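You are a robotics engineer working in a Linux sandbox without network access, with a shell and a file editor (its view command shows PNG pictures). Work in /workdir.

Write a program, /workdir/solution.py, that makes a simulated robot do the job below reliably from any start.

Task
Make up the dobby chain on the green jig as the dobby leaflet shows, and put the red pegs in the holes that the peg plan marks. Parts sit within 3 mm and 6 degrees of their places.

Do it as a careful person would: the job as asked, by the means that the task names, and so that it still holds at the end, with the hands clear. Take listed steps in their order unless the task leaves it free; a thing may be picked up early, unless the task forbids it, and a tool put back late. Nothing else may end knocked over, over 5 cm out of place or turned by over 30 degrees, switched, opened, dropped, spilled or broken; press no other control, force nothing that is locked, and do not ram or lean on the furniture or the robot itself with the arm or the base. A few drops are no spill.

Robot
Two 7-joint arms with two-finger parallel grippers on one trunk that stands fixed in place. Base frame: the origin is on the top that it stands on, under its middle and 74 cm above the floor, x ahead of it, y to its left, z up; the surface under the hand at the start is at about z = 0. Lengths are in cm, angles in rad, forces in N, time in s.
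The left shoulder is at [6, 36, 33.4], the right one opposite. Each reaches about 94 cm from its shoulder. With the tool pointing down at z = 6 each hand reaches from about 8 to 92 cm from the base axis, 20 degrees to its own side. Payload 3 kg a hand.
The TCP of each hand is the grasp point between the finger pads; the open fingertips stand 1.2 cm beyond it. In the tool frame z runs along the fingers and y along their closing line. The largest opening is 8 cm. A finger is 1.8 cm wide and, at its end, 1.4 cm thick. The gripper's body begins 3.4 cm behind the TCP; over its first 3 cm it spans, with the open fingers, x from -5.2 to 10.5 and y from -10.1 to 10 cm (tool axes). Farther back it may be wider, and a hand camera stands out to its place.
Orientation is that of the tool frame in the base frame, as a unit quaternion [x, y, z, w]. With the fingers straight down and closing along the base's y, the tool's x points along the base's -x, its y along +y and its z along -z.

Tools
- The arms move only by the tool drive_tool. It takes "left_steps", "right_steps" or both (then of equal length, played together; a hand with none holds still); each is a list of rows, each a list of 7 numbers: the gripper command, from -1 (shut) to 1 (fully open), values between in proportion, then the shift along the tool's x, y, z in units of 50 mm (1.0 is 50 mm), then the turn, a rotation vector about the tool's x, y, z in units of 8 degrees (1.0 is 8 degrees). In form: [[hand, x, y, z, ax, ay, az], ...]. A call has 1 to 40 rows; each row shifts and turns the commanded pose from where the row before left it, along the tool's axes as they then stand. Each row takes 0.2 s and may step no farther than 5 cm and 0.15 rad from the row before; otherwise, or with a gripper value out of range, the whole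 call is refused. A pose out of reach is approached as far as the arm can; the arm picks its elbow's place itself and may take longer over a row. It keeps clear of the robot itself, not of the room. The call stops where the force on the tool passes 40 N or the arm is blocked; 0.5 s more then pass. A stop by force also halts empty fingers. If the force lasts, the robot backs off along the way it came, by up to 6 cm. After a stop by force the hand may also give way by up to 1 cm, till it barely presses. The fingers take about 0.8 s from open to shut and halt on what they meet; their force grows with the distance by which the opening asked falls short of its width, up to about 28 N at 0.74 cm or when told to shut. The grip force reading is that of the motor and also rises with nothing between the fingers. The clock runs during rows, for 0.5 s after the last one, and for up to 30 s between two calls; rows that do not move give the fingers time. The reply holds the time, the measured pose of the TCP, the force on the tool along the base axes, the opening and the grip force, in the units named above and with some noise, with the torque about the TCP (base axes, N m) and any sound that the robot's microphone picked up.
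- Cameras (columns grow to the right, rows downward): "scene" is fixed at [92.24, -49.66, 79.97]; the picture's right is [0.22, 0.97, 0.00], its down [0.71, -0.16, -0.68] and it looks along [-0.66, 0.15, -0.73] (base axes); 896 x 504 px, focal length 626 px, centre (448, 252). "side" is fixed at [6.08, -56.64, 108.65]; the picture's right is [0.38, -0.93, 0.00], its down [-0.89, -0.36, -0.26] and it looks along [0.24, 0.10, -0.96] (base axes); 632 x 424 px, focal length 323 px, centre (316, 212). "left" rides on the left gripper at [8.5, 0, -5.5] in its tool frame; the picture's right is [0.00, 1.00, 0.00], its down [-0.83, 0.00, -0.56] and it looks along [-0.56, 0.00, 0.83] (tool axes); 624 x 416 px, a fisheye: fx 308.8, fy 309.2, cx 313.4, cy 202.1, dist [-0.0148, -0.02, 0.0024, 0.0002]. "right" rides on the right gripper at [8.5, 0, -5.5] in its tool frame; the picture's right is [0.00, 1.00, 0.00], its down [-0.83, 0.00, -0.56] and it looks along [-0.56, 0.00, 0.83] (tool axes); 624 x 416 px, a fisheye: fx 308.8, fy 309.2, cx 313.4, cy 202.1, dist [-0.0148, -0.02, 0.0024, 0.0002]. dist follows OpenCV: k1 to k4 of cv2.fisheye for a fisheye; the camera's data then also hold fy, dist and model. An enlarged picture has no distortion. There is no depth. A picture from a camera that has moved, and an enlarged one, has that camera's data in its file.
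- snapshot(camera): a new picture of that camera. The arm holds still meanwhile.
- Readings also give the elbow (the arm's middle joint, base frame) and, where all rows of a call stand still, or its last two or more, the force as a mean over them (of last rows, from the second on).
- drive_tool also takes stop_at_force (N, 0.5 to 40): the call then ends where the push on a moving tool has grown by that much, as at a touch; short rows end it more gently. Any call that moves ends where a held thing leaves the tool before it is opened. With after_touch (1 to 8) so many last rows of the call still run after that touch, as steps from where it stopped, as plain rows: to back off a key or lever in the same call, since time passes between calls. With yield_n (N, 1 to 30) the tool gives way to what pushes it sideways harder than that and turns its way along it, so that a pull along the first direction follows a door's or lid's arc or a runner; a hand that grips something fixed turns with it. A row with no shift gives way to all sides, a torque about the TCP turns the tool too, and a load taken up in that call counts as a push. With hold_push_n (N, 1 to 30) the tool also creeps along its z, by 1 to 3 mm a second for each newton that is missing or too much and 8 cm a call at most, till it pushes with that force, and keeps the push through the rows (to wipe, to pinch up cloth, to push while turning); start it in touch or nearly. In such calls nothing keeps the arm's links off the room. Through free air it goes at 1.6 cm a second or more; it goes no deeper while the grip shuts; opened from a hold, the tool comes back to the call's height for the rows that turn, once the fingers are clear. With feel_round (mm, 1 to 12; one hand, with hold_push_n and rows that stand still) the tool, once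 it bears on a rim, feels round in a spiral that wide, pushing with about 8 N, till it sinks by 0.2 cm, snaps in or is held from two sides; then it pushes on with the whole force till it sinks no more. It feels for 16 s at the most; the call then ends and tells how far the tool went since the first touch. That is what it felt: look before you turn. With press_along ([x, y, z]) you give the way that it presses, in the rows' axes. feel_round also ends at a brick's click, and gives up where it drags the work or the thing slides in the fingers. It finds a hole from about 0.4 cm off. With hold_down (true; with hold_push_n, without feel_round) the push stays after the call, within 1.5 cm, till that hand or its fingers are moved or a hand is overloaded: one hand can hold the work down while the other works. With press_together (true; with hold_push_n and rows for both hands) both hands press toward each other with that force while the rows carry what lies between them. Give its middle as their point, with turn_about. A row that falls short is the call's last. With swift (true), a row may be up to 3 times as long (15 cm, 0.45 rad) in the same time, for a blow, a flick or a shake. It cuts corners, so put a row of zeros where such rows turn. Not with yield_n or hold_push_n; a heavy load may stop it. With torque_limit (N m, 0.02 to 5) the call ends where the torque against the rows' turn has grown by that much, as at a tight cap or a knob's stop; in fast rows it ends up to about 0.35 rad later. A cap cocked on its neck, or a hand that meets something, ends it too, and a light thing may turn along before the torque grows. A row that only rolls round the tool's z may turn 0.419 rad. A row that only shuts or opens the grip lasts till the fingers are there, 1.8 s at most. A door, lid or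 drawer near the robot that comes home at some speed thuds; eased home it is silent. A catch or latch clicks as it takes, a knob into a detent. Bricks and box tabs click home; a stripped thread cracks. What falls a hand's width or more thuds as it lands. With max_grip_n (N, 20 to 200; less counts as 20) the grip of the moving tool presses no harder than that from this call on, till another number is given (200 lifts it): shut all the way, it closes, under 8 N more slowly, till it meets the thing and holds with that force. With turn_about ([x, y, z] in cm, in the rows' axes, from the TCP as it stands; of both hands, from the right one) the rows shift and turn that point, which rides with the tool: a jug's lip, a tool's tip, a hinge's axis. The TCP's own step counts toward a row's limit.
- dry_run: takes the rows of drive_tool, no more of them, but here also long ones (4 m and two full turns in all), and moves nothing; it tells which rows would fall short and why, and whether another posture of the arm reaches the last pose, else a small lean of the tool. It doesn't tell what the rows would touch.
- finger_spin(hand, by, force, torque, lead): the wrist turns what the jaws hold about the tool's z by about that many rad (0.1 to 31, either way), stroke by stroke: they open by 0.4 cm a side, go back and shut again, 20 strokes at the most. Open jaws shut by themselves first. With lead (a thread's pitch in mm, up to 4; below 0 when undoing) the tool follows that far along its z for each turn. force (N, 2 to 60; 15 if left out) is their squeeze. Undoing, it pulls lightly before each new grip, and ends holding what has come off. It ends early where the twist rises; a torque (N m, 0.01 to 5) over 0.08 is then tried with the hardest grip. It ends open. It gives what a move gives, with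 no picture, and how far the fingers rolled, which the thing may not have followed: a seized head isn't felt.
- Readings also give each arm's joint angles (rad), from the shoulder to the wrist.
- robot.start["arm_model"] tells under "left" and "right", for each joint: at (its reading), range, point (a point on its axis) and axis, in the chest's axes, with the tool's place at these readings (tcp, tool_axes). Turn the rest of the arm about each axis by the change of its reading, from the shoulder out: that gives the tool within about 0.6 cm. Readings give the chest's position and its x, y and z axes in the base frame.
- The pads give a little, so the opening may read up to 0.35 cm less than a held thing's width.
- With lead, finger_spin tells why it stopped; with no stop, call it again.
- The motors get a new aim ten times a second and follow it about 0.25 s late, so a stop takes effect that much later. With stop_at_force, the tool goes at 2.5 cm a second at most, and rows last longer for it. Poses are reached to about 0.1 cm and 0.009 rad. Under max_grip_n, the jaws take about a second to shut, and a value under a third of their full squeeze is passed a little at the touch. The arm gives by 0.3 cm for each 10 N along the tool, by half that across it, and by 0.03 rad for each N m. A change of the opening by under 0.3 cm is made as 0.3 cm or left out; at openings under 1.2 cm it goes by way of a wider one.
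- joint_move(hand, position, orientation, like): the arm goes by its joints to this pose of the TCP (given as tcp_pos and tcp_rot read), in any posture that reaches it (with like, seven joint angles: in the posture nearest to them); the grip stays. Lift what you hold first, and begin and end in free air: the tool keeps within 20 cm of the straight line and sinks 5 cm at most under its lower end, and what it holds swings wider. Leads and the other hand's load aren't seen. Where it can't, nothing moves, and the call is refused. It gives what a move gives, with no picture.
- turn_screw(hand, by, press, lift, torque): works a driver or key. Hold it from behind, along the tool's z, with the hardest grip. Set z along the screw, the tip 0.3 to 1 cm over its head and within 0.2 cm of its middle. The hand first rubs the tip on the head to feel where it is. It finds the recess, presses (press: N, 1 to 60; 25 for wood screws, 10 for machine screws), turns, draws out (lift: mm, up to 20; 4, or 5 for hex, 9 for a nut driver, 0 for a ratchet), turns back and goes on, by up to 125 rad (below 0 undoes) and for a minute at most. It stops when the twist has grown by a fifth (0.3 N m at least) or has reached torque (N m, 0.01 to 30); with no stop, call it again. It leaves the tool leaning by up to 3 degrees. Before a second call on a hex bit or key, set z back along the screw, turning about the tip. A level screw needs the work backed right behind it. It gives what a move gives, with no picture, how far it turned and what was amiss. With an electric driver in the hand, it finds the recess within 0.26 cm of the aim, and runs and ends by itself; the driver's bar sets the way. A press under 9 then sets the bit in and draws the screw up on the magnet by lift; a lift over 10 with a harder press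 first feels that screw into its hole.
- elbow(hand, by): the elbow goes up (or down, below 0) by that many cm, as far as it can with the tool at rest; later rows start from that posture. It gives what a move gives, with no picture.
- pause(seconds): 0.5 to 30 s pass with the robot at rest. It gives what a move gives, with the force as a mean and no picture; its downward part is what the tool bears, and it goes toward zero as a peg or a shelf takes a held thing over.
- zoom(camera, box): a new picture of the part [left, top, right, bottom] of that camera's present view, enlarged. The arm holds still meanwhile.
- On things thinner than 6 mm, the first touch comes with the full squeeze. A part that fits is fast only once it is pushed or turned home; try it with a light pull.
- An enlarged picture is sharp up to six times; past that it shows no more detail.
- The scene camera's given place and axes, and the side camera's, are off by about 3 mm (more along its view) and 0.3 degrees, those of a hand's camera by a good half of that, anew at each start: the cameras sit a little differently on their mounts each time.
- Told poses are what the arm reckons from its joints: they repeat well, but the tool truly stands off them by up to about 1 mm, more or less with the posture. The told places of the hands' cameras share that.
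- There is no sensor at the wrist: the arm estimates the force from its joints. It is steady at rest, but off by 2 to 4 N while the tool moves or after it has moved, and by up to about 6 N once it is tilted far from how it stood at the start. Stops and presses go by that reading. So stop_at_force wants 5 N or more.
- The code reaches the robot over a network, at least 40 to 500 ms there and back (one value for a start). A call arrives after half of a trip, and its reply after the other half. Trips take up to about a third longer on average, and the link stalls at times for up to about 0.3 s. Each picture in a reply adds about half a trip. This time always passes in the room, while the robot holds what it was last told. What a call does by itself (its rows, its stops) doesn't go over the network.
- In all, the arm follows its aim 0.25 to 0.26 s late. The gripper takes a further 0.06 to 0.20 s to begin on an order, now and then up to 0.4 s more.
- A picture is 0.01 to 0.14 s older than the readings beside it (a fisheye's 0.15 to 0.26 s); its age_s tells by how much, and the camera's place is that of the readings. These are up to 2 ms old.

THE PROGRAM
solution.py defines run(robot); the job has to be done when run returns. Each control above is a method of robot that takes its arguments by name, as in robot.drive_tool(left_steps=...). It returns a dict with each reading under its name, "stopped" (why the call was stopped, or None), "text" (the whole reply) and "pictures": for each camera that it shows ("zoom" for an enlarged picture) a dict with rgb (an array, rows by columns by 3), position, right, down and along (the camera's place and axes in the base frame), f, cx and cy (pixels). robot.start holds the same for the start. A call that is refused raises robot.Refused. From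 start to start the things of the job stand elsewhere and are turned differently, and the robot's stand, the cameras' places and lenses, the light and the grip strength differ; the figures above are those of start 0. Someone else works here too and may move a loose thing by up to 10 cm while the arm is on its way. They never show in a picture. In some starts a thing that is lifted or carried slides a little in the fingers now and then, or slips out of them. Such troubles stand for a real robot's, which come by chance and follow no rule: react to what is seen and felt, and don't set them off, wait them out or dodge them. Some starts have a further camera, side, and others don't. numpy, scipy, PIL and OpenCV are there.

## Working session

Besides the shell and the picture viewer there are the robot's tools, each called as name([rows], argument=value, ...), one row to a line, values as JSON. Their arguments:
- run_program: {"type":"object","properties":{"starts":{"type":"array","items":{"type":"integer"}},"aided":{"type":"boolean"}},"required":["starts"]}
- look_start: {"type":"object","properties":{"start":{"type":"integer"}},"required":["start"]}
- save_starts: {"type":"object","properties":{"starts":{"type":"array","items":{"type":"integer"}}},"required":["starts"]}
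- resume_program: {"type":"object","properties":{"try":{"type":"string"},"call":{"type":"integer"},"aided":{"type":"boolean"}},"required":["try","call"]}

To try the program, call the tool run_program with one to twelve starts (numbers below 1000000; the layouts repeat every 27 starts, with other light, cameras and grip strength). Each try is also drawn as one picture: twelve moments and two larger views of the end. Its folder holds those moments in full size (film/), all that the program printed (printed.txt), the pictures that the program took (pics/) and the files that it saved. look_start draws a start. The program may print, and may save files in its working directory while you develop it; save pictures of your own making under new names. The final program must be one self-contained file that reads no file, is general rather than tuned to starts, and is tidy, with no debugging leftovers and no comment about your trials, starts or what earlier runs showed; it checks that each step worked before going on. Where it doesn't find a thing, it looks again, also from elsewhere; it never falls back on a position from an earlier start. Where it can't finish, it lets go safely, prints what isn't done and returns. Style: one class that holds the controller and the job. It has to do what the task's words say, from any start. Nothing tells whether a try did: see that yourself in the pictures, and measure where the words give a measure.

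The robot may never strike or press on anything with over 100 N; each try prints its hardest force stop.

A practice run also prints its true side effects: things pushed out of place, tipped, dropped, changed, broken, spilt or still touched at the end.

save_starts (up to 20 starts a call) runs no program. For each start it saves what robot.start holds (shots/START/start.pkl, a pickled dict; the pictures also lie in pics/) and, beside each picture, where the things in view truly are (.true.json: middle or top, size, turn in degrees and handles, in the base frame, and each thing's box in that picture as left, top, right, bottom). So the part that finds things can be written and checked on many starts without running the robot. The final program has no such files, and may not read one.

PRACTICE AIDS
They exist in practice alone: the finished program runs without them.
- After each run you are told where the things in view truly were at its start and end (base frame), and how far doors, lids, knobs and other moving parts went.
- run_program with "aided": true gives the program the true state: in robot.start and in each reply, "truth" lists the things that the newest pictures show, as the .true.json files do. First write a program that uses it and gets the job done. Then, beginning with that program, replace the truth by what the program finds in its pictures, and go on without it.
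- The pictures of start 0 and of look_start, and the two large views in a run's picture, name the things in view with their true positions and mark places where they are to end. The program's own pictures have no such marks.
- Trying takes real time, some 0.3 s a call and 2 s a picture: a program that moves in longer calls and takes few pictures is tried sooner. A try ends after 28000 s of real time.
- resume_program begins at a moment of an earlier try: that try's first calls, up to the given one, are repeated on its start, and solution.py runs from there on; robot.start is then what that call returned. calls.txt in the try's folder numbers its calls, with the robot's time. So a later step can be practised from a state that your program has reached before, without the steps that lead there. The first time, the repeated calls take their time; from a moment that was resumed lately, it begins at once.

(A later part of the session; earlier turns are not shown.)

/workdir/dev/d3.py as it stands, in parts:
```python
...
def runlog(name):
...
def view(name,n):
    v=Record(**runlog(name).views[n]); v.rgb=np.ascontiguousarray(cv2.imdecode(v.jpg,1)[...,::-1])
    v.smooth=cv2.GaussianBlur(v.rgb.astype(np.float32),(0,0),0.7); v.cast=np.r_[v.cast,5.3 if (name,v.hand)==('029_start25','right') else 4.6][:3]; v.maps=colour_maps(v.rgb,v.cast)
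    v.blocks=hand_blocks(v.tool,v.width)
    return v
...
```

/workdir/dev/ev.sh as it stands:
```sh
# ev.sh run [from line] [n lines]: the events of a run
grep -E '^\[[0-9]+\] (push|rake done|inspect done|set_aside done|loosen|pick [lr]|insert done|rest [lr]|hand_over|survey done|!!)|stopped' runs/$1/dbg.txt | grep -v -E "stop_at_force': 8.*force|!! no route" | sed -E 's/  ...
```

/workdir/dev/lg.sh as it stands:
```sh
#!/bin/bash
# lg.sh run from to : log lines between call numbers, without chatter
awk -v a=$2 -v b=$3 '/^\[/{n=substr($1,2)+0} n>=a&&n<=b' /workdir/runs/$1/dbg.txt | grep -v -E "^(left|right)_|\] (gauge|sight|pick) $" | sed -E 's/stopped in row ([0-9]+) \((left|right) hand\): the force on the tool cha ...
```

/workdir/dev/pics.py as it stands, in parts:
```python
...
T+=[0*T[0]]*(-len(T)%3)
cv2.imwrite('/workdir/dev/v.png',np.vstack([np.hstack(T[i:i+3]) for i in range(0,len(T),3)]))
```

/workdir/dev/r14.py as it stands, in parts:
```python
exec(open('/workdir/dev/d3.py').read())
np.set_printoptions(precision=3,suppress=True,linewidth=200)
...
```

run_program(starts=[134,135,2053,2054,2055,2056], aided=true)

```text
start 134: the program ran to its end; ended at 1436 s after 832 calls; force stops 0; side effects: none; picture: runs/043_start134/film.png
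truly, at the start (base frame, cm): dobby lag middle [31.3, 25.0, 0.9], turned 3.0 degrees; dobby lag middle [36.0, 31.7, 0.9], turned 5.0 degrees; dobby lag middle [33.1, 38.3, 0.9], turned 0.0 degrees; dobby lag middle [35.4, 44.4, 0.9], turned -4.0 degrees; brass link middle [39.9, -7.7, 1.1], turned -57.0 degrees; brass link middle [45.3, -24.2, 1.1], turned -99.0 degrees; brass link middle [15.7, -11.5, 1.1], turned -150.0 degrees; brass link middle [47.5, -31.1, 1.1], turned 92.0 degrees; brass link middle [21.2, -33.8, 1.1], turned -172.0 degrees; brass link middle [55.6, -36.8, 1.1], turned 44.0 degrees; dobby peg middle [10.6, 2.7, 1.8], turned -179.0 degrees; dobby peg middle [42.7, -33.6, 1.8], turned 135.0 degrees; dobby peg middle [46.1, 12.1, 0.6], turned 86.0 degrees; dobby peg middle [50.0, -20.6, 1.8], turned 59.0 degrees; dobby peg middle [13.9, -3.1, 1.8], turned -11.0 degrees; dobby peg middle [21.5, -7.0, 1.8], turned -110.0 degrees
truly, at the end (base frame, cm): dobby lag middle [26.9, 7.0, 2.7], turned 90.0 degrees; dobby lag middle [31.3, 7.0, 2.7], turned 90.0 degrees; dobby lag middle [35.7, 7.0, 2.7], turned 90.0 degrees; dobby lag middle [40.1, 7.0, 2.7], turned -90.0 degrees; brass link middle [37.9, -2.7, 3.4], turned -90.0 degrees; brass link middle [33.5, 16.5, 3.4], turned -90.0 degrees; brass link middle [37.9, 16.6, 3.4], turned -90.0 degrees; brass link middle [33.4, -2.6, 3.4], turned 90.0 degrees; brass link middle [29.1, -2.7, 3.4], turned -89.0 degrees; brass link middle [29.1, 16.6, 3.4], turned 90.0 degrees; dobby peg middle [31.3, 8.4, 4.0], turned 165.0 degrees; dobby peg middle [35.7, 8.4, 4.0], turned -165.0 degrees; dobby peg middle [35.7, 0.0, 4.0], turned 131.0 degrees; dobby peg middle [35.7, 5.6, 4.0], turned 104.0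 degrees; dobby peg middle [26.8, 13.9, 4.0], turned -72.0 degrees; dobby peg middle [31.3, 11.2, 4.0], turned -110.0 degrees
The chain is made up and pegged.
calls 832 time 1436.3 cpu 177 stops [] feel_round:1 refused:3 no route:0 ] hand_over:2 ] push done:0 ] survey done:2

start 135: the program ran to its end; ended at 3354 s after 1655 calls; force stops 3, the hardest at 43 N; side effects: none; picture: runs/043_start135/film.png
truly, at the start (base frame, cm): dobby lag middle [30.5, -15.0, 0.9], turned 3.0 degrees; dobby lag middle [29.1, -8.2, 0.9], turned 3.0 degrees; dobby lag middle [37.7, -3.0, 0.9], turned 0.0 degrees; dobby lag middle [19.4, 4.1, 0.9], turned 10.0 degrees; brass link middle [19.9, -67.0, 1.1], turned -160.0 degrees; brass link middle [20.1, -42.8, 1.1], turned -33.0 degrees; brass link middle [46.6, -66.7, 1.1], turned 80.0 degrees; brass link middle [17.7, -51.8, 1.1], turned 53.0 degrees; brass link middle [14.9, -64.7, 1.1], turned -19.0 degrees; brass link middle [28.3, -77.2, 1.1], turned 118.0 degrees; dobby peg middle [26.5, -48.4, 1.8], turned -122.0 degrees; dobby peg middle [18.4, -32.4, 0.6], turned 94.0 degrees; dobby peg middle [43.8, -45.4, 1.8], turned 15.0 degrees; dobby peg middle [48.0, -42.0, 1.8], turned 132.0 degrees; dobby peg middle [48.1, -76.0, 1.8], turned -118.0 degrees; dobby peg middle [26.9, -82.0, 1.8], turned 27.0 degrees
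truly, at the end (base frame, cm): dobby lag middle [31.3, -33.0, 2.7], turned -90.0 degrees; dobby lag middle [26.9, -33.0, 2.7], turned -90.0 degrees; dobby lag middle [35.7, -33.0, 2.7], turned -90.0 degrees; dobby lag middle [40.1, -33.0, 2.7], turned 90.0 degrees; brass link middle [29.1, -23.3, 3.4], turned 90.0 degrees; brass link middle [29.4, -27.2, 3.6], turned 3.0 degrees; brass link middle [33.5, -23.3, 3.4], turned 90.0 degrees; brass link middle [37.9, -42.5, 3.4], turned 89.0 degrees; brass link middle [37.9, -23.4, 3.4], turned 89.0 degrees; brass link middle [33.5, -42.5, 3.4], turned 91.0 degrees; dobby peg middle [26.5, -48.4, 1.8], turned -122.0 degrees; dobby peg middle [18.4, -32.4, 0.6], turned 94.0 degrees; dobby peg middle [43.8, -45.4, 1.8], turned 15.0 degrees; dobby peg middle [48.0, -42.0, 1.8], turned 132.0 degrees; dobby peg middle [48.1, -76.0, 1.8], turned -118.0 degrees; dobby peg middle [26.9, -82.0, 1.8], turned 27.0 degrees
Setback: a link does not sit in its place.
Setback: a link slipped out of the right hand.
Setback: a link would not go into its place.
Setback: the left hand was stopped on its way.
Setback: the left hand was stopped on its way.
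Setback: a link is no longer where it was seen.
Setback: no loose link is to be seen.
Setback: no loose link is to be seen.
Setback: no loose link is to be seen.
Setback: the right hand closed on 0.8 cm instead of a link.
Setback: no loose link is to be seen.
Setback: no loose link is to be seen.
Setback: no loose link is to be seen.
Setback: no loose link is to be seen.
Setback: no loose link is to be seen.
Not done, still to be placed: 1 link(s), 10 peg(s)
calls 1655 time 3354.1 cpu 972 stops [(438, 'stopped in row 2 (right hand): the held thing left')] feel_round:12 refused:0 no route:3 ] hand_over:0 ] push done:0 ] survey done:15

start 2053: the program ran to its end; ended at 1825 s after 983 calls; force stops 0; side effects: none; picture: runs/043_start2053/film.png
truly, at the start (base frame, cm): dobby lag middle [28.5, 24.2, 0.9], turned 10.0 degrees; dobby lag middle [32.4, 31.6, 0.9], turned 6.0 degrees; dobby lag middle [33.5, 37.2, 0.9], turned 0.0 degrees; dobby lag middle [23.6, 43.2, 0.9], turned -175.0 degrees; brass link middle [19.8, -2.4, 0.6], turned 32.0 degrees; brass link middle [27.0, -37.1, 1.1], turned -58.0 degrees; brass link middle [30.9, -32.5, 1.1], turned -94.0 degrees; brass link middle [31.5, -7.4, 0.6], turned 29.0 degrees; brass link middle [50.9, -24.3, 1.1], turned -41.0 degrees; brass link middle [51.0, -4.8, 1.1], turned 179.0 degrees; dobby peg middle [41.7, -7.8, 0.6], turned -4.0 degrees; dobby peg middle [44.3, 1.0, 1.8], turned -56.0 degrees; dobby peg middle [15.1, 6.9, 1.8], turned 131.0 degrees; dobby peg middle [8.4, -8.8, 1.8], turned 136.0 degrees; dobby peg middle [16.4, -5.6, 1.8], turned 104.0 degrees; dobby peg middle [47.1, 4.7, 1.8], turned -4.0 degrees
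truly, at the end (base frame, cm): dobby lag middle [31.3, 7.0, 2.7], turned 90.0 degrees; dobby lag middle [40.1, 7.0, 2.7], turned -90.0 degrees; dobby lag middle [35.7, 7.0, 2.7], turned -90.0 degrees; dobby lag middle [26.9, 7.0, 2.7], turned 90.0 degrees; brass link middle [33.5, 16.7, 3.4], turned 89.0 degrees; brass link middle [37.9, -2.6, 3.4], turned 90.0 degrees; brass link middle [29.1, -2.5, 3.4], turned -89.0 degrees; brass link middle [29.1, 16.7, 3.4], turned 90.0 degrees; brass link middle [33.5, -2.6, 3.4], turned -89.0 degrees; brass link middle [37.9, 16.6, 3.4], turned 90.0 degrees; dobby peg middle [35.6, 0.0, 4.0], turned -158.0 degrees; dobby peg middle [40.1, 13.9, 4.0], turned -102.0 degrees; dobby peg middle [27.0, 14.0, 4.0], turned 119.0 degrees; dobby peg middle [31.3, 8.4, 4.0], turned -59.0 degrees; dobby peg middle [40.1, 5.6, 4.0], turned 134.0 degrees; dobby peg middle [26.9, 2.8, 4.0], turned -49.0 degrees
Setback: a link is no longer where it was seen.
Setback: a link is no longer where it was seen.
The chain is made up and pegged.
calls 983 time 1825.2 cpu 320 stops [] feel_round:5 refused:0 no route:0 ] hand_over:3 ] push done:0 ] survey done:4

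start 2054: the program ran to its end; ended at 1543 s after 944 calls; force stops 0; side effects: none; picture: runs/043_start2054/film.png
truly, at the start (base frame, cm): dobby lag middle [34.3, 24.9, 0.9], turned 0.0 degrees; dobby lag middle [33.3, 29.9, 0.9], turned 0.0 degrees; dobby lag middle [35.8, 34.6, 0.9], turned -2.0 degrees; dobby lag middle [22.6, 43.3, 0.9], turned -171.0 degrees; brass link middle [36.8, -42.0, 1.1], turned 138.0 degrees; brass link middle [49.7, -19.1, 1.1], turned 1.0 degrees; brass link middle [31.1, -34.7, 1.1], turned 148.0 degrees; brass link middle [6.7, -13.2, 1.1], turned -36.0 degrees; brass link middle [26.0, -39.8, 1.1], turned -21.0 degrees; brass link middle [43.5, -7.4, 1.1], turned 65.0 degrees; dobby peg middle [12.1, -23.0, 1.8], turned 84.0 degrees; dobby peg middle [9.8, 2.4, 1.8], turned 73.0 degrees; dobby peg middle [21.4, 13.1, 1.8], turned -164.0 degrees; dobby peg middle [25.2, -34.2, 1.8], turned 26.0 degrees; dobby peg middle [20.5, -8.6, 1.8], turned 140.0 degrees; dobby peg middle [48.6, 1.0, 1.8], turned -43.0 degrees
truly, at the end (base frame, cm): dobby lag middle [35.7, 7.0, 2.7], turned -90.0 degrees; dobby lag middle [31.3, 7.0, 2.7], turned 90.0 degrees; dobby lag middle [40.1, 7.0, 2.7], turned -90.0 degrees; dobby lag middle [26.9, 7.0, 2.7], turned 90.0 degrees; brass link middle [37.9, -2.6, 3.4], turned 91.0 degrees; brass link middle [29.1, 16.6, 3.4], turned 91.0 degrees; brass link middle [33.5, 16.6, 3.4], turned 89.0 degrees; brass link middle [37.9, 16.6, 3.4], turned 91.0 degrees; brass link middle [29.1, -2.6, 3.4], turned 91.0 degrees; brass link middle [33.5, -2.6, 3.4], turned 89.0 degrees; dobby peg middle [35.8, -0.1, 4.0], turned 162.0 degrees; dobby peg middle [35.7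, 5.5, 4.0], turned 41.0 degrees; dobby peg middle [26.9, 11.1, 4.0], turned -179.0 degrees; dobby peg middle [35.7, 8.3, 4.0], turned 44.0 degrees; dobby peg middle [40.1, 14.0, 4.0], turned -175.0 degrees; dobby peg middle [31.3, 8.5, 4.0], turned -57.0 degrees
Setback: the left hand closed on 0.0 cm instead of a link.
The chain is made up and pegged.
calls 944 time 1542.5 cpu 249 stops [] feel_round:2 refused:2 no route:0 ] hand_over:2 ] push done:0 ] survey done:3

start 2055: the program ran to its end; ended at 1462 s after 841 calls; force stops 0; side effects: none; picture: runs/043_start2055/film.png
truly, at the start (base frame, cm): dobby lag middle [27.5, 29.4, 0.9], turned 167.0 degrees; dobby lag middle [31.2, 36.4, 0.9], turned 1.0 degrees; dobby lag middle [32.5, 41.4, 0.9], turned -3.0 degrees; dobby lag middle [26.3, 48.4, 0.9], turned 0.0 degrees; brass link middle [24.0, -34.8, 1.1], turned -106.0 degrees; brass link middle [13.0, -13.3, 1.1], turned 16.0 degrees; brass link middle [30.7, -31.8, 1.1], turned -173.0 degrees; brass link middle [40.1, 0.5, 1.1], turned -83.0 degrees; brass link middle [42.6, -31.3, 1.1], turned 48.0 degrees; brass link middle [45.1, 4.3, 1.1], turned 176.0 degrees; dobby peg middle [34.2, -15.6, 0.6], turned -78.0 degrees; dobby peg middle [43.2, 20.7, 1.8], turned -147.0 degrees; dobby peg middle [32.6, -3.9, 1.8], turned 19.0 degrees; dobby peg middle [10.3, -20.4, 1.8], turned -2.0 degrees; dobby peg middle [40.9, 15.1, 0.6], turned 85.0 degrees; dobby peg middle [16.3, 11.1, 1.8], turned -14.0 degrees
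truly, at the end (base frame, cm): dobby lag middle [26.3, 12.0, 2.7], turned 90.0 degrees; dobby lag middle [30.7, 12.0, 2.7], turned -90.0 degrees; dobby lag middle [35.1, 12.0, 2.7], turned -90.0 degrees; dobby lag middle [21.9, 12.0, 2.7], turned -90.0 degrees; brass link middle [32.9, 2.3, 3.4], turned -90.0 degrees; brass link middle [28.5, 21.5, 3.4], turned 90.0 degrees; brass link middle [32.9, 21.6, 3.4], turned 91.0 degrees; brass link middle [28.5, 2.4, 3.4], turned -89.0 degrees; brass link middle [24.1, 2.4, 3.4], turned 87.0 degrees; brass link middle [24.1, 21.6, 3.4], turned -91.0 degrees; dobby peg middle [26.3, 13.4, 4.0], turned 76.0 degrees; dobby peg middle [22.0, 7.8, 4.0], turned -177.0 degrees; dobby peg middle [30.7, 10.5, 4.0], turned 34.0 degrees; dobby peg middle [35.2, 18.9, 4.0], turned 42.0 degrees; dobby peg middle [26.3, 16.2, 4.0], turned 45.0 degrees; dobby peg middle [22.0, 16.3, 4.0], turned -9.0 degrees
The chain is made up and pegged.
calls 841 time 1461.5 cpu 208 stops [] feel_round:4 refused:0 no route:0 ] hand_over:2 ] push done:1 ] survey done:2

start 2056: the program ran to its end; ended at 1503 s after 893 calls; force stops 0; side effects: none; picture: runs/043_start2056/film.png
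truly, at the start (base frame, cm): dobby lag middle [47.2, -34.9, 0.9], turned 98.0 degrees; dobby lag middle [39.8, -12.3, 0.9], turned 23.0 degrees; dobby lag middle [33.5, -2.8, 0.9], turned 0.0 degrees; dobby lag middle [10.9, -11.2, 0.9], turned 177.0 degrees; brass link middle [24.9, -76.5, 1.1], turned -173.0 degrees; brass link middle [13.8, -54.1, 1.1], turned 86.0 degrees; brass link middle [37.0, -75.6, 1.1], turned -114.0 degrees; brass link middle [18.6, -44.6, 1.1], turned -154.0 degrees; brass link middle [46.5, -74.0, 1.1], turned 137.0 degrees; brass link middle [37.1, -49.0, 1.1], turned 92.0 degrees; dobby peg middle [13.7, -66.4, 1.8], turned 50.0 degrees; dobby peg middle [25.4, -48.7, 1.8], turned -92.0 degrees; dobby peg middle [17.0, -22.9, 1.8], turned 76.0 degrees; dobby peg middle [20.5, -24.2, 1.8], turned -105.0 degrees; dobby peg middle [46.4, -62.7, 1.8], turned -48.0 degrees; dobby peg middle [30.5, -73.9, 1.8], turned -123.0 degrees
truly, at the end (base frame, cm): dobby lag middle [35.7, -33.0, 2.7], turned 90.0 degrees; dobby lag middle [40.1, -33.0, 2.7], turned 90.0 degrees; dobby lag middle [31.3, -33.0, 2.7], turned -90.0 degrees; dobby lag middle [26.9, -33.1, 2.7], turned -90.0 degrees; brass link middle [33.5, -42.6, 3.4], turned -90.0 degrees; brass link middle [37.9, -23.5, 3.4], turned 91.0 degrees; brass link middle [33.5, -23.5, 3.4], turned -90.0 degrees; brass link middle [38.0, -42.6, 3.4], turned -89.0 degrees; brass link middle [29.1, -23.5, 3.4], turned 89.0 degrees; brass link middle [29.0, -42.7, 3.4], turned 89.0 degrees; dobby peg middle [40.2, -34.4, 4.0], turned 125.0 degrees; dobby peg middle [35.7, -34.4, 4.0], turned 28.0 degrees; dobby peg middle [40.2, -26.1, 4.0], turned 106.0 degrees; dobby peg middle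 [26.9, -28.9, 4.0], turned -89.0 degrees; dobby peg middle [31.3, -31.7, 4.0], turned -92.0 degrees; dobby peg middle [31.3, -28.9, 4.0], turned -63.0 degrees
The chain is made up and pegged.
calls 893 time 1503.3 cpu 213 stops [] feel_round:2 refused:8 no route:0 ] hand_over:3 ] push done:0 ] survey done:2
```

```bash
cd /workdir; grep -E "fit (jig|pads)" runs/043_start135/dbg.txt | cut -c1-140; bash dev/ev.sh 043_start135 1 200 170 | grep -v "inspect done.*sure | err \[-\?0\.[01]" | head -60
```

```text
[10]   fit pads q0.47 n240 moved [-0.1  -0.    0.25] [0. 0. 0.] 
[22]   fit pads q0.49 n243 moved [ 0.17 -0.09 -0.05] [0. 0. 0.] 
[31]   fit jig q0.59 n318 moved [0.05 0.13 0.  ] [ 0.   0.  -0.4] 
[37]   fit jig q0.58 n320 moved [-0.14  0.37  0.  ] [ 0.    0.   -0.08] 
[158] survey done 
[158] pick right w2.6 pitch15 gap1.00 tool [19.31 3.84 2.39] z[-0.25 -0.05 -0.97] yaw-169.5
[183] drive right 4 {'feel_round': 4} [40.04 -33. 4.18] w 2.55 F [0.3 -1.7 -0.3] t 334.2 stopped in row 4 (right hand): it sank and bears again, or is held from two sides
[189] insert done True
[189] pick left w2.6 pitch0 gap1.00 tool [30.34 -15.19 2.2] z[0. 0. -1.] yaw-177.0
[215] drive left 4 {'feel_round': 4} [31.28 -32.98 3.88] w 2.52 F [-0.1 -1.6 0.5] t 391.0 stopped in row 4 (left hand): it sank and bears again, or is held from two sides
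[221] insert done True
[221] pick left w2.6 pitch0 gap0.95 tool [28.89 -8.37 2.2] z[0. 0. -1.] yaw-176.6
[244] drive left 4 {'feel_round': 4} [26.84 -32.95 3.91] w 2.52 F [-0.5 1.6 3.2] t 439.8 stopped in row 4 (left hand): it sank and bears again, or is held from two sides;
[250] insert done True
[250] pick left w2.6 pitch0 gap1.00 tool [37.48 -3.23 2.2] z[0. 0. -1.] yaw179.9
[273] drive left 4 {'feel_round': 4} [35.61 -32.96 4.01] w 2.52 F [1.2 0.1 2.3] t 489.0 stopped in row 4 (left hand): it sank and bears again, or is held from two sides; 
[279] insert done True
[279] pick right w1.15 pitch30 gap1.00 tool [17.77 -51.8 2.97] z[-0.4 0.3 -0.87] yaw142.5
[313] insert done True
[313] pick right w4.0 pitch44 gap0.42 tool [20.24 -42.87 3.11] z[-0.58 0.33 -0.74] yaw151.0
[335] drive right 4 {'feel_round': 4} [28.71 -22.94 5.38] w 3.88 F [-1.7 -1.9 0.9] t 601.7 stopped in row 4 (right hand): it sank and bears again, or is held from two sid
[350] !! insert a link does not sit in its place
[411] inspect done [28.3 -77.19 1.1] z[0. 0. 1.] yaw28.2 sure | err [0. 0.01 0.] tyaw 118.0 ttilt 0
[429] survey done 
[429] pick right w4.0 pitch44 gap0.83 tool [28.57 -22.16 5.14] z[0.01 -0.71 -0.7] yaw90.4
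[438] drive right 3 [28.76 -22.07 7.36] w 0.45 F [-2.1 -1.6 -0.4] t 803.9 stopped in row 2 (right hand): the held thing left the tool; the commanded pose is now the measu
[441] !! gauge a link slipped out of the right hand
[441] !! pick a link slipped out of the right hand
[526] inspect done [28.3 -77.17 1.1] z[0. 0. 1.] yaw28.0 sure | err [-0. 0.03 0.] tyaw 118.0 ttilt 0
[535] survey done 
[535] pick right w1.15 pitch15 gap1.00 tool [14.81 -64.73 2.87] z[0.09 0.24 -0.97] yaw70.5
[562] insert done True
[562] pick right w1.15 pitch15 gap1.00 tool [46.58 -66.66 2.87] z[-0.25 0.05 -0.97] yaw169.7
[589] insert done True
[589] pick right w1.15 pitch15 gap1.00 tool [28.37 -77.13 2.87] z[-0.23 -0.12 -0.97] yaw-152.0
[616] insert done True
[616] pick right w1.15 pitch15 gap0.57 tool [19.86 -67.03 2.87] z[-0.09 0.24 -0.97] yaw110.3
[637] drive right 4 {'feel_round': 4} [29.15 -23.17 6.39] w 1.07 F [-0.2 -2.2 4.8] t 1161.6 stopped in row 4 (right hand): the force on the tool passed its limit at 40 N 
[643] drive right 4 {'feel_round': 4} [29.02 -23.16 6.25] w 1.07 F [0.7 -1.1 1.4] t 1172.2 stopped in row 4 (right hand): the force on the tool passed its limit at 40 N (
[649] drive right 4 {'feel_round': 4} [29.09 -23.19 6.06] w 1.07 F [-1.6 -1.7 8.1] t 1181.2 stopped in row 4 (right hand): the force on the tool passed its limit at 43 N 
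[649] !! insert a link would not go into its place
[651] rest right
[654] drive right 16 {'stop_at_force': 6} [33.55 0.72 2.94] w 1.07 F [-0.8 -0.7 0.5] t 1194.5 stopped in row 16 (right hand): the force on the tool changed by as much as 
[718] survey done 
[718] pick left w1.15 pitch0 gap1.00 tool [33.49 0.65 2.68] z[0. 0. -1.] yaw89.9
[745] drive left 2 {'stop_at_force': 10} [29.05 -23.27 6.04] w 1.1 F [-0.6 -1.4 -1.5] t 1385.0 stopped in row 2 (left hand): the force on the tool changed by as much as w
[745] !! insert the left hand was stopped on its way
[747] rest left
[751] drive left 16 {'stop_at_force': 6} [33.43 -1.16 2.74] w 1.1 F [0.1 1.2 1.6] t 1399.2 stopped in row 16 (left hand): the force on the tool changed by as much as was 
[840] survey done 
[840] pick left w1.15 pitch0 gap1.00 tool [33.37 -1.18 2.68] z[0. 0. -1.] yaw89.7
[867] !! insert the left hand was stopped on its way
[869] rest left
[873] drive left 17 {'stop_at_force': 6} [33.3 0.68 2.66] w 1.1 F [-0.3 0.2 -0.5] t 1648.0 stopped in row 17 (left hand): the force on the tool changed by as much as was 
[944] survey done 
[944] loosen link [33.33 0.73 1.1] z[0. 0. 1.] yaw-0.7
[944] rake done False
[944] loosen done False
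[944] pick left w1.15 pitch0 gap1.00 tool [33.33 0.73 2.68] z[0. 0. -1.] yaw179.3
[969] drive left 4 {'feel_round': 4} [29.08 -23.2 5.93] w 1.1 F [-0.9 0.4 0.4] t 1851.0 stopped in row 4 (left hand): it sank and bears again, or is held from two sides; 
[975] drive left 4 {'feel_round': 4} [28.95 -23.3 5.] w 1.1 F [0.2 1.6 0.2] t 1866.8 stopped in row 4 (left hand): it sank and bears again, or is held from two sides; the
[981] insert done True
[981] pick left w4.0 pitch90 gap0.12 tool [29.99 -26.55 4.97] z[-0.03 -0.05 -1.] yaw-114.5
[987] !! pick a link is no longer where it was seen
```

```bash
cd /workdir && dev/lg.sh 043_start135 313 350 200; grep -E "^\[(4[0-9][0-9]|5[0-3][0-9])\] (inspect done|survey done)" runs/043_start135/dbg.txt | cut -c1-170 | tail -12; cat > dev/r15.py <<'E'
exec(open('/workdir/dev/d3.py').read())
name=sys.argv[1]; L=runlog(name); T=[]
for n in map(int,sys.argv[2:]):
    n=max(k for k in L.views if k<=n); im=view(name,n).rgb[...,::-1]; s=400/max(im.shape[:2]); im=cv2.resize(im,None,fx=s,fy=s,interpolation=cv2.INTER_AREA)
    t=np.zeros((400,400,3),np.uint8); t[:im.shape[0],:im.shape[1]]=im[:400,:400]; cv2.putText(t,str(n),(4,18),0,0.6,(0,255,255),2); T.append(t)
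T+=[0*T[0]]*(-len(T)%3)
cv2.imwrite('/workdir/dev/v.png',np.vstack([np.hstack(T[i:i+3]) for i in range(0,len(T),3)]))
E
python3 dev/r15.py 043_start135 329 333 344 347 433 630 634 967 987
```

```text
[313] fit link q0.45 n94 moved [-0.05 -0. -0.12] [ 0. 0. -0.61] | err [-0.03 -0.05 -0.03] tyaw 89.0 ttilt 0
[313] insert done 0.7s True
[313] next_pick link
[313] next_pick done 2.3s [ 20.06 -42.77 1.1 ] z[0. 0. 1.] yaw57.0 right w4.0 pitch44 gap0.42 tool [ 20.24 -42.87 3.11] z[-0.58 0.33 -0.74] yaw151.0
[313] pick right w4.0 pitch44 gap0.42 tool [ 20.24 -42.87 3.11] z[-0.58 0.33 -0.74] yaw151.0
[314] joint right 0 [ 20.24 -42.9 11.67] w 8.0 F [ 3.3 -2.6 3.1] t 561.9 
[316] fit link q0.51 n97 moved [ 0.04 -0.02 0. ] [ 0. 0. -0.31] | err [0.01 0.01 0. ] tyaw -33.0 ttilt 0
[317] drive right 1 [ 20.25 -42.9 11.66] w 4.8 F [ 3.3 -2.6 3. ] t 565.1 
[318] drive right 2 [ 20.31 -42.86 6.92] w 4.8 F [ 3.1 -1.8 3.2] t 566.3 
[319] drive right 10 {'stop_at_force': 8} [ 20.27 -42.95 3.22] w 4.8 F [ 2.4 -1.9 3.9] t 569.2 
[320] drive right 1 [ 20.22 -42.94 3.15] w 3.88 F [ 2.6 -2.4 2.8] t 571.0 
[321] drive right 3 [ 20.29 -42.87 6.87] w 3.88 F [ 3.6 -2.1 1.9] t 572.4 
[322] drive right 4 [ 20.22 -42.89 11.75] w 3.88 F [ 2. -1.6 0.9] t 574.0 
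[324] fit link q0.69 n82 moved [ 0.11 -0.15 0.04] [-5.69 -7.88 -0.05] | err [ 0.21 -0.09 0.02] tyaw -33.0 ttilt 0
[324] gauge done 0.1s tool in part [-0.02 -0.34 1.98] z[-0.03 0.78 -0.62] yaw95.3
[324] insert [ 28.95 -23.63 3.4 ] right w4.0 pitch52 gap0.95 tool [ 28.97 -23.29 5.38] z[ 0.02 -0.78 -0.62] yaw-85.0
[325] joint right 0 [ 32.96 -38.35 15.69] w 3.88 F [ 0.8 -2.7 0.5] t 578.1 
[326] joint right 0 [ 28.92 -23.31 11.71] w 3.88 F [-0.9 -0.1 0.5] t 580.3 
[328] fit link q0.55 n81 moved [-0.03 -0.04 -0.08] [-0.13 -0.73 0.02] | err [-0. 0.19 -0.04] tyaw 90.0 ttilt 10
[328] gauge done 0.0s tool in part [-0.07 -0.38 2.06] z[-0.02 0.78 -0.62] yaw96.2
[328] fit top q0.66 n62 moved [0.12 0.24 0.16] [0. 0. 0.08] 
[328] fit top q0.68 n60 moved [0.19 0.22 0.17] [0. 0. 0.12] 
[328] sight done 0.1s target-place [0.14 0.23 0.16] held-target [-0.19 -0.31 6.1 ]
[329] drive right 1 [ 29.17 -23.03 9.41] w 3.88 F [-3.3 -0.3 -0.6] t 583.1 
[330] drive right 4 {'stop_at_force': 10} [ 29.19 -22.94 7.53] w 3.88 F [-1.8 -1.3 -0.4] t 584.7 
[332] fit link q0.48 n81 moved [-0.01 -0.04 0.03] [0.02 0.54 0.54] | err [-0.01 0.14 0.02] tyaw 89.0 ttilt 10
[332] gauge done 0.0s tool in part [-0.06 -0.41 2.03] z[-0.02 0.78 -0.62] yaw94.9
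[332] fit top q0.66 n58 moved [0.12 0.25 0.14] [0. 0. 0.07] 
[332] fit top q0.77 n58 moved [0.18 0.24 0.17] [0. 0. 0.1] 
[332] sight done 0.2s target-place [0.14 0.25 0.15] held-target [0. 0.03 1.97]
[333] drive right 3 {'stop_at_force': 8} [ 29.19 -22.96 7.09] w 3.88 F [-1.3 -0.8 -1. ] t 588.1 
[334] drive right 10 {'stop_at_force': 8} [ 29.17 -22.99 6.71] w 3.88 F [-1.3 -0.2 0.3] t 589.8 TOUCH r5
[335] drive right 4 {'feel_round': 4} [ 28.71 -22.94 5.38] w 3.88 F [-1.7 -1.9 0.9] t 601.7 stopped in row 4 (right hand): it sank and bears again, or is held from two sides; the commanded pose is now
[336] drive right 1 [ 28.71 -22.95 5.38] w 4.47 F [-1.6 -2.3 0. ] t 603.1 
[337] drive right 3 [ 28.71 -22.97 9.24] w 4.47 F [-1.9 0.3 -1.2] t 604.5 
[338] drive right 2 [ 28.95 -23.33 11.62] w 4.47 F [-1.5 0.2 0. ] t 605.7 
[339] drive right 1 [ 28.97 -23.32 11.61] w 7.97 F [-1.5 0.3 0. ] t 607.1 
[341] fit link q0.28 n97 moved [-0.4 -0.08 -0.17] [0. 0. 1.21] | err [-0.01 0.53 -0.81] tyaw 88.0 ttilt 90
[341] inspect link [ 28.95 -23.63 3.4 ] z[0. 0. 1.] yaw-0.2
[342] joint right 0 [ 32.91 -23.63 16.04] w 7.97 F [ 1.5 -2.4 1.3] t 611.1 
[345] joint right 0 [ 29.73 -20.42 16.26] w 7.97 F [ 1. -2.2 0.8] t 614.4 
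[348] joint right 0 [ 32.84 -27.98 15.28] w 7.97 F [ 2.7 -2. 3.2] t 618.5 
[350] fit link q0.34 n372 moved [-0.35 0.29 0.11] [0. 0. 0.88] | err [-0.11 0.66 -0.69] tyaw 88.0 ttilt 90
[350] fit link q0.33 n372 moved [0.04 0.09 0.59] [0. 0. 0.63] | err [-0.11 0.66 -0.71] tyaw 88.0 ttilt 90
[350] fit link q0.39 n151 moved [-0.21 0.88 0.06] [0. 0. 0.29] 
[350] fit link q0.38 n150 moved [-0.04 0.86 0.07] [ 0. -0. 0.07] | err [-0.19 1.43 -1.23] tyaw 88.0 ttilt 90
[350] fit link q0.26 n101 moved [ 0.11 0.03 -0.04] [0. 0. 0.23] 
[350] fit link q0.28 n96 moved [ 0. 0.02 -0.03] [-0. -0. 0.43] | err [-0.15 -0.06 -1.84] tyaw 88.0 ttilt 90
[350] fit link q0.10 n157 moved [ 0.24 -0.7 0.05] [0. 0. 6.64] 
[350] fit link q0.11 n126 moved [ 0.18 -0.73 0.05] [ 0. -0. 2.35] | err [-0.37 1.04 -1.25] tyaw 88.0 ttilt 90
[350] fit link q0.11 n141 moved [ 0.07 -0.85 0.03] [ 0. 0. 14.29] 
[350] fit link q0.08 n175 moved [ 0.23 -0.59 0.03] [-0. 0. 13.33] | err [ 0.24 0.85 -1.78] tyaw 88.0 ttilt 90
[350] fit link q0.39 n373 moved [ 0.04 -0.2 0.33] [ 0.38 -0.19 -0.18] | err [-0.06 0.46 -0.37] tyaw 88.0 ttilt 90
[350] fit link q0.36 n375 moved [ 0.05 -0.21 0.34] [ 0.16 -1.01 0.04] | err [-0.06 0.46 -0.38] tyaw 88.0 ttilt 90
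[350] fit link q0.46 n442 moved [0.03 0.03 2.06] [0.84 0.17 0.08] | err [-0.12 -0.02 0.23] tyaw 88.0 ttilt 90
[350] fit link q0.45 n441 moved [-0.09 0.03 2.09] [ 0.68 -0.09 0.24] | err [-0.14 1.28 0.23] tyaw 88.0 ttilt 90
[350] fit link q0.34 n303 moved [ 0.24 -0.56 0.66] [-38.32 -2.78 -1.42] 
[350] fit link q0.12 n140 moved [-0.23 -0.08 -0. ] [ 2.44 -4.45 11.44] 
[350] fit link q0.11 n139 moved [-0.38 -0.18 -0.29] [ 6.26 0.94 14.66] 
[350] fit link q0.18 n102 moved [-0.27 -0.61 -0.47] [ 8.48 -10.49 17.57] 
[350] fit link q0.31 n339 moved [0.11 0.26 0.39] [-39.28 -2.28 -1.06] | err [-0.08 1.68 -0.84] tyaw 88.0 ttilt 90
[350] fit link q0.11 n144 moved [-0.2 -0.39 0.22] [-10.61 -6.4 6.21] | err [-0.57 0.65 -1.03] tyaw 88.0 ttilt 90
[350] fit link q0.47 n442 moved [-0.02 -0.04 0.27] [ 0.82 -0.24 -0.11] | err [-0.12 -0.02 0.23] tyaw 88.0 ttilt 90
[350] fit link q0.46 n442 moved [-0.03 -0.19 0.69] [-39.05 -0.76 -0.21] | err [-0.13 -0.02 0.23] tyaw 88.0 ttilt 90
[350] fit link q0.45 n443 moved [-0.03 0.12 0.7 ] [40.65 0.41 -0.14] | err [-0.14 1.28 0.24] tyaw 88.0 ttilt 90
[350] fit link q0.45 n445 moved [-0.02 -0.03 0.28] [ 0.75 0.03 -0.15] | err [-0.14 1.28 0.24] tyaw 88.0 ttilt 90
[350] fit link q0.36 n383 moved [ 0.03 -0.24 0.4 ] [ 2.24 -0.48 -0.23] | err [-0.08 0.42 1. ] tyaw 88.0 ttilt 90
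[350] fit link q0.41 n330 moved [ 0.03 0.16 -0.19] [10.35 24.1 3.02] | err [-0.07 0.82 -0.88] tyaw 88.0 ttilt 90
[350] fit link q0.37 n371 moved [ 0. -0.25 -0.03] [-16.44 -25.06 4.22] | err [-0.1 0.41 -0.72] tyaw 88.0 ttilt 90
[350] fit link q0.47 n442 moved [-0.02 -0.04 0.29] [ 0.83 -0.35 -0.11] | err [-0.12 -0.02 0.23] tyaw 88.0 ttilt 90
[350] fit link q0.46 n442 moved [-0.02 -0.19 0.71] [-39.04 -0.67 -0.21] | err [-0.12 -0.02 0.23] tyaw 88.0 ttilt 90
[350] fit link q0.45 n448 moved [-0.02 0.12 0.72] [40.65 0.46 -0.13] | err [-0.13 1.28 0.24] tyaw 88.0 ttilt 90
[350] fit link q0.45 n445 moved [-0.02 -0.03 0.3 ] [ 0.76 0.06 -0.17] | err [-0.14 1.28 0.24] tyaw 88.0 ttilt 90
[350] fit link q0.36 n383 moved [ 0.03 -0.24 0.41] [ 2.15 -0.37 -0.21] | err [-0.08 0.43 1. ] tyaw 88.0 ttilt 90
[350] fit link q0.39 n334 moved [ 0.04 0.16 -0.16] [10.14 23.46 2.82] | err [-0.07 0.82 -0.87] tyaw 88.0 ttilt 90
[350] fit link q0.39 n374 moved [-0. 0.17 -0.18] [ 11.05 -25.36 -3.35] | err [-0.11 0.83 -0.9 ] tyaw 88.0 ttilt 90
[350] inspect done 4.8s [ 28.58 -24.02 4.43] z[-0.01 1. 0.01] yaw0.5 sure | err [-0.12 -0.02 0.23] tyaw 88.0 ttilt 90
[350] !! insert a link does not sit in its place
[350] survey 
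[402] inspect done 2.8s [ 14.83 -64.66   1.1 ] z[0. 0. 1.] yaw70.5 sure  | err [-0.07  0.04  0.  ] tyaw -19.0 ttilt 0
[411] inspect done 4.0s [ 28.3  -77.19   1.1 ] z[0. 0. 1.] yaw28.2 sure  | err [0.   0.01 0.  ] tyaw 118.0 ttilt 0
[420] inspect done 3.4s [ 19.83 -66.96   1.1 ] z[0. 0. 1.] yaw110.3 sure  | err [-0.07  0.04  0.  ] tyaw -160.0 ttilt 0
[429] inspect done 3.5s [ 28.6  -24.02   4.42] z[-0.01  1.    0.01] yaw0.6 sure  | err [-0.1  -0.02  0.22] tyaw 88.0 ttilt 90
[429] survey done 56.7s 
[517] inspect done 3.7s [ 46.5  -66.64   1.1 ] z[0. 0. 1.] yaw169.7 sure  | err [-0.1   0.06  0.  ] tyaw 80.0 ttilt 0
[526] inspect done 3.0s [ 28.3  -77.17   1.1 ] z[0. 0. 1.] yaw28.0 sure  | err [-0.    0.03  0.  ] tyaw 118.0 ttilt 0
[535] inspect done 3.9s [ 28.99 -25.07   4.35] z[ 0.6   0.8  -0.01] yaw143.1 sure  | err [-0.11 -0.07  0.15] tyaw -113.0 ttilt 90
[535] survey done 57.3s 
```

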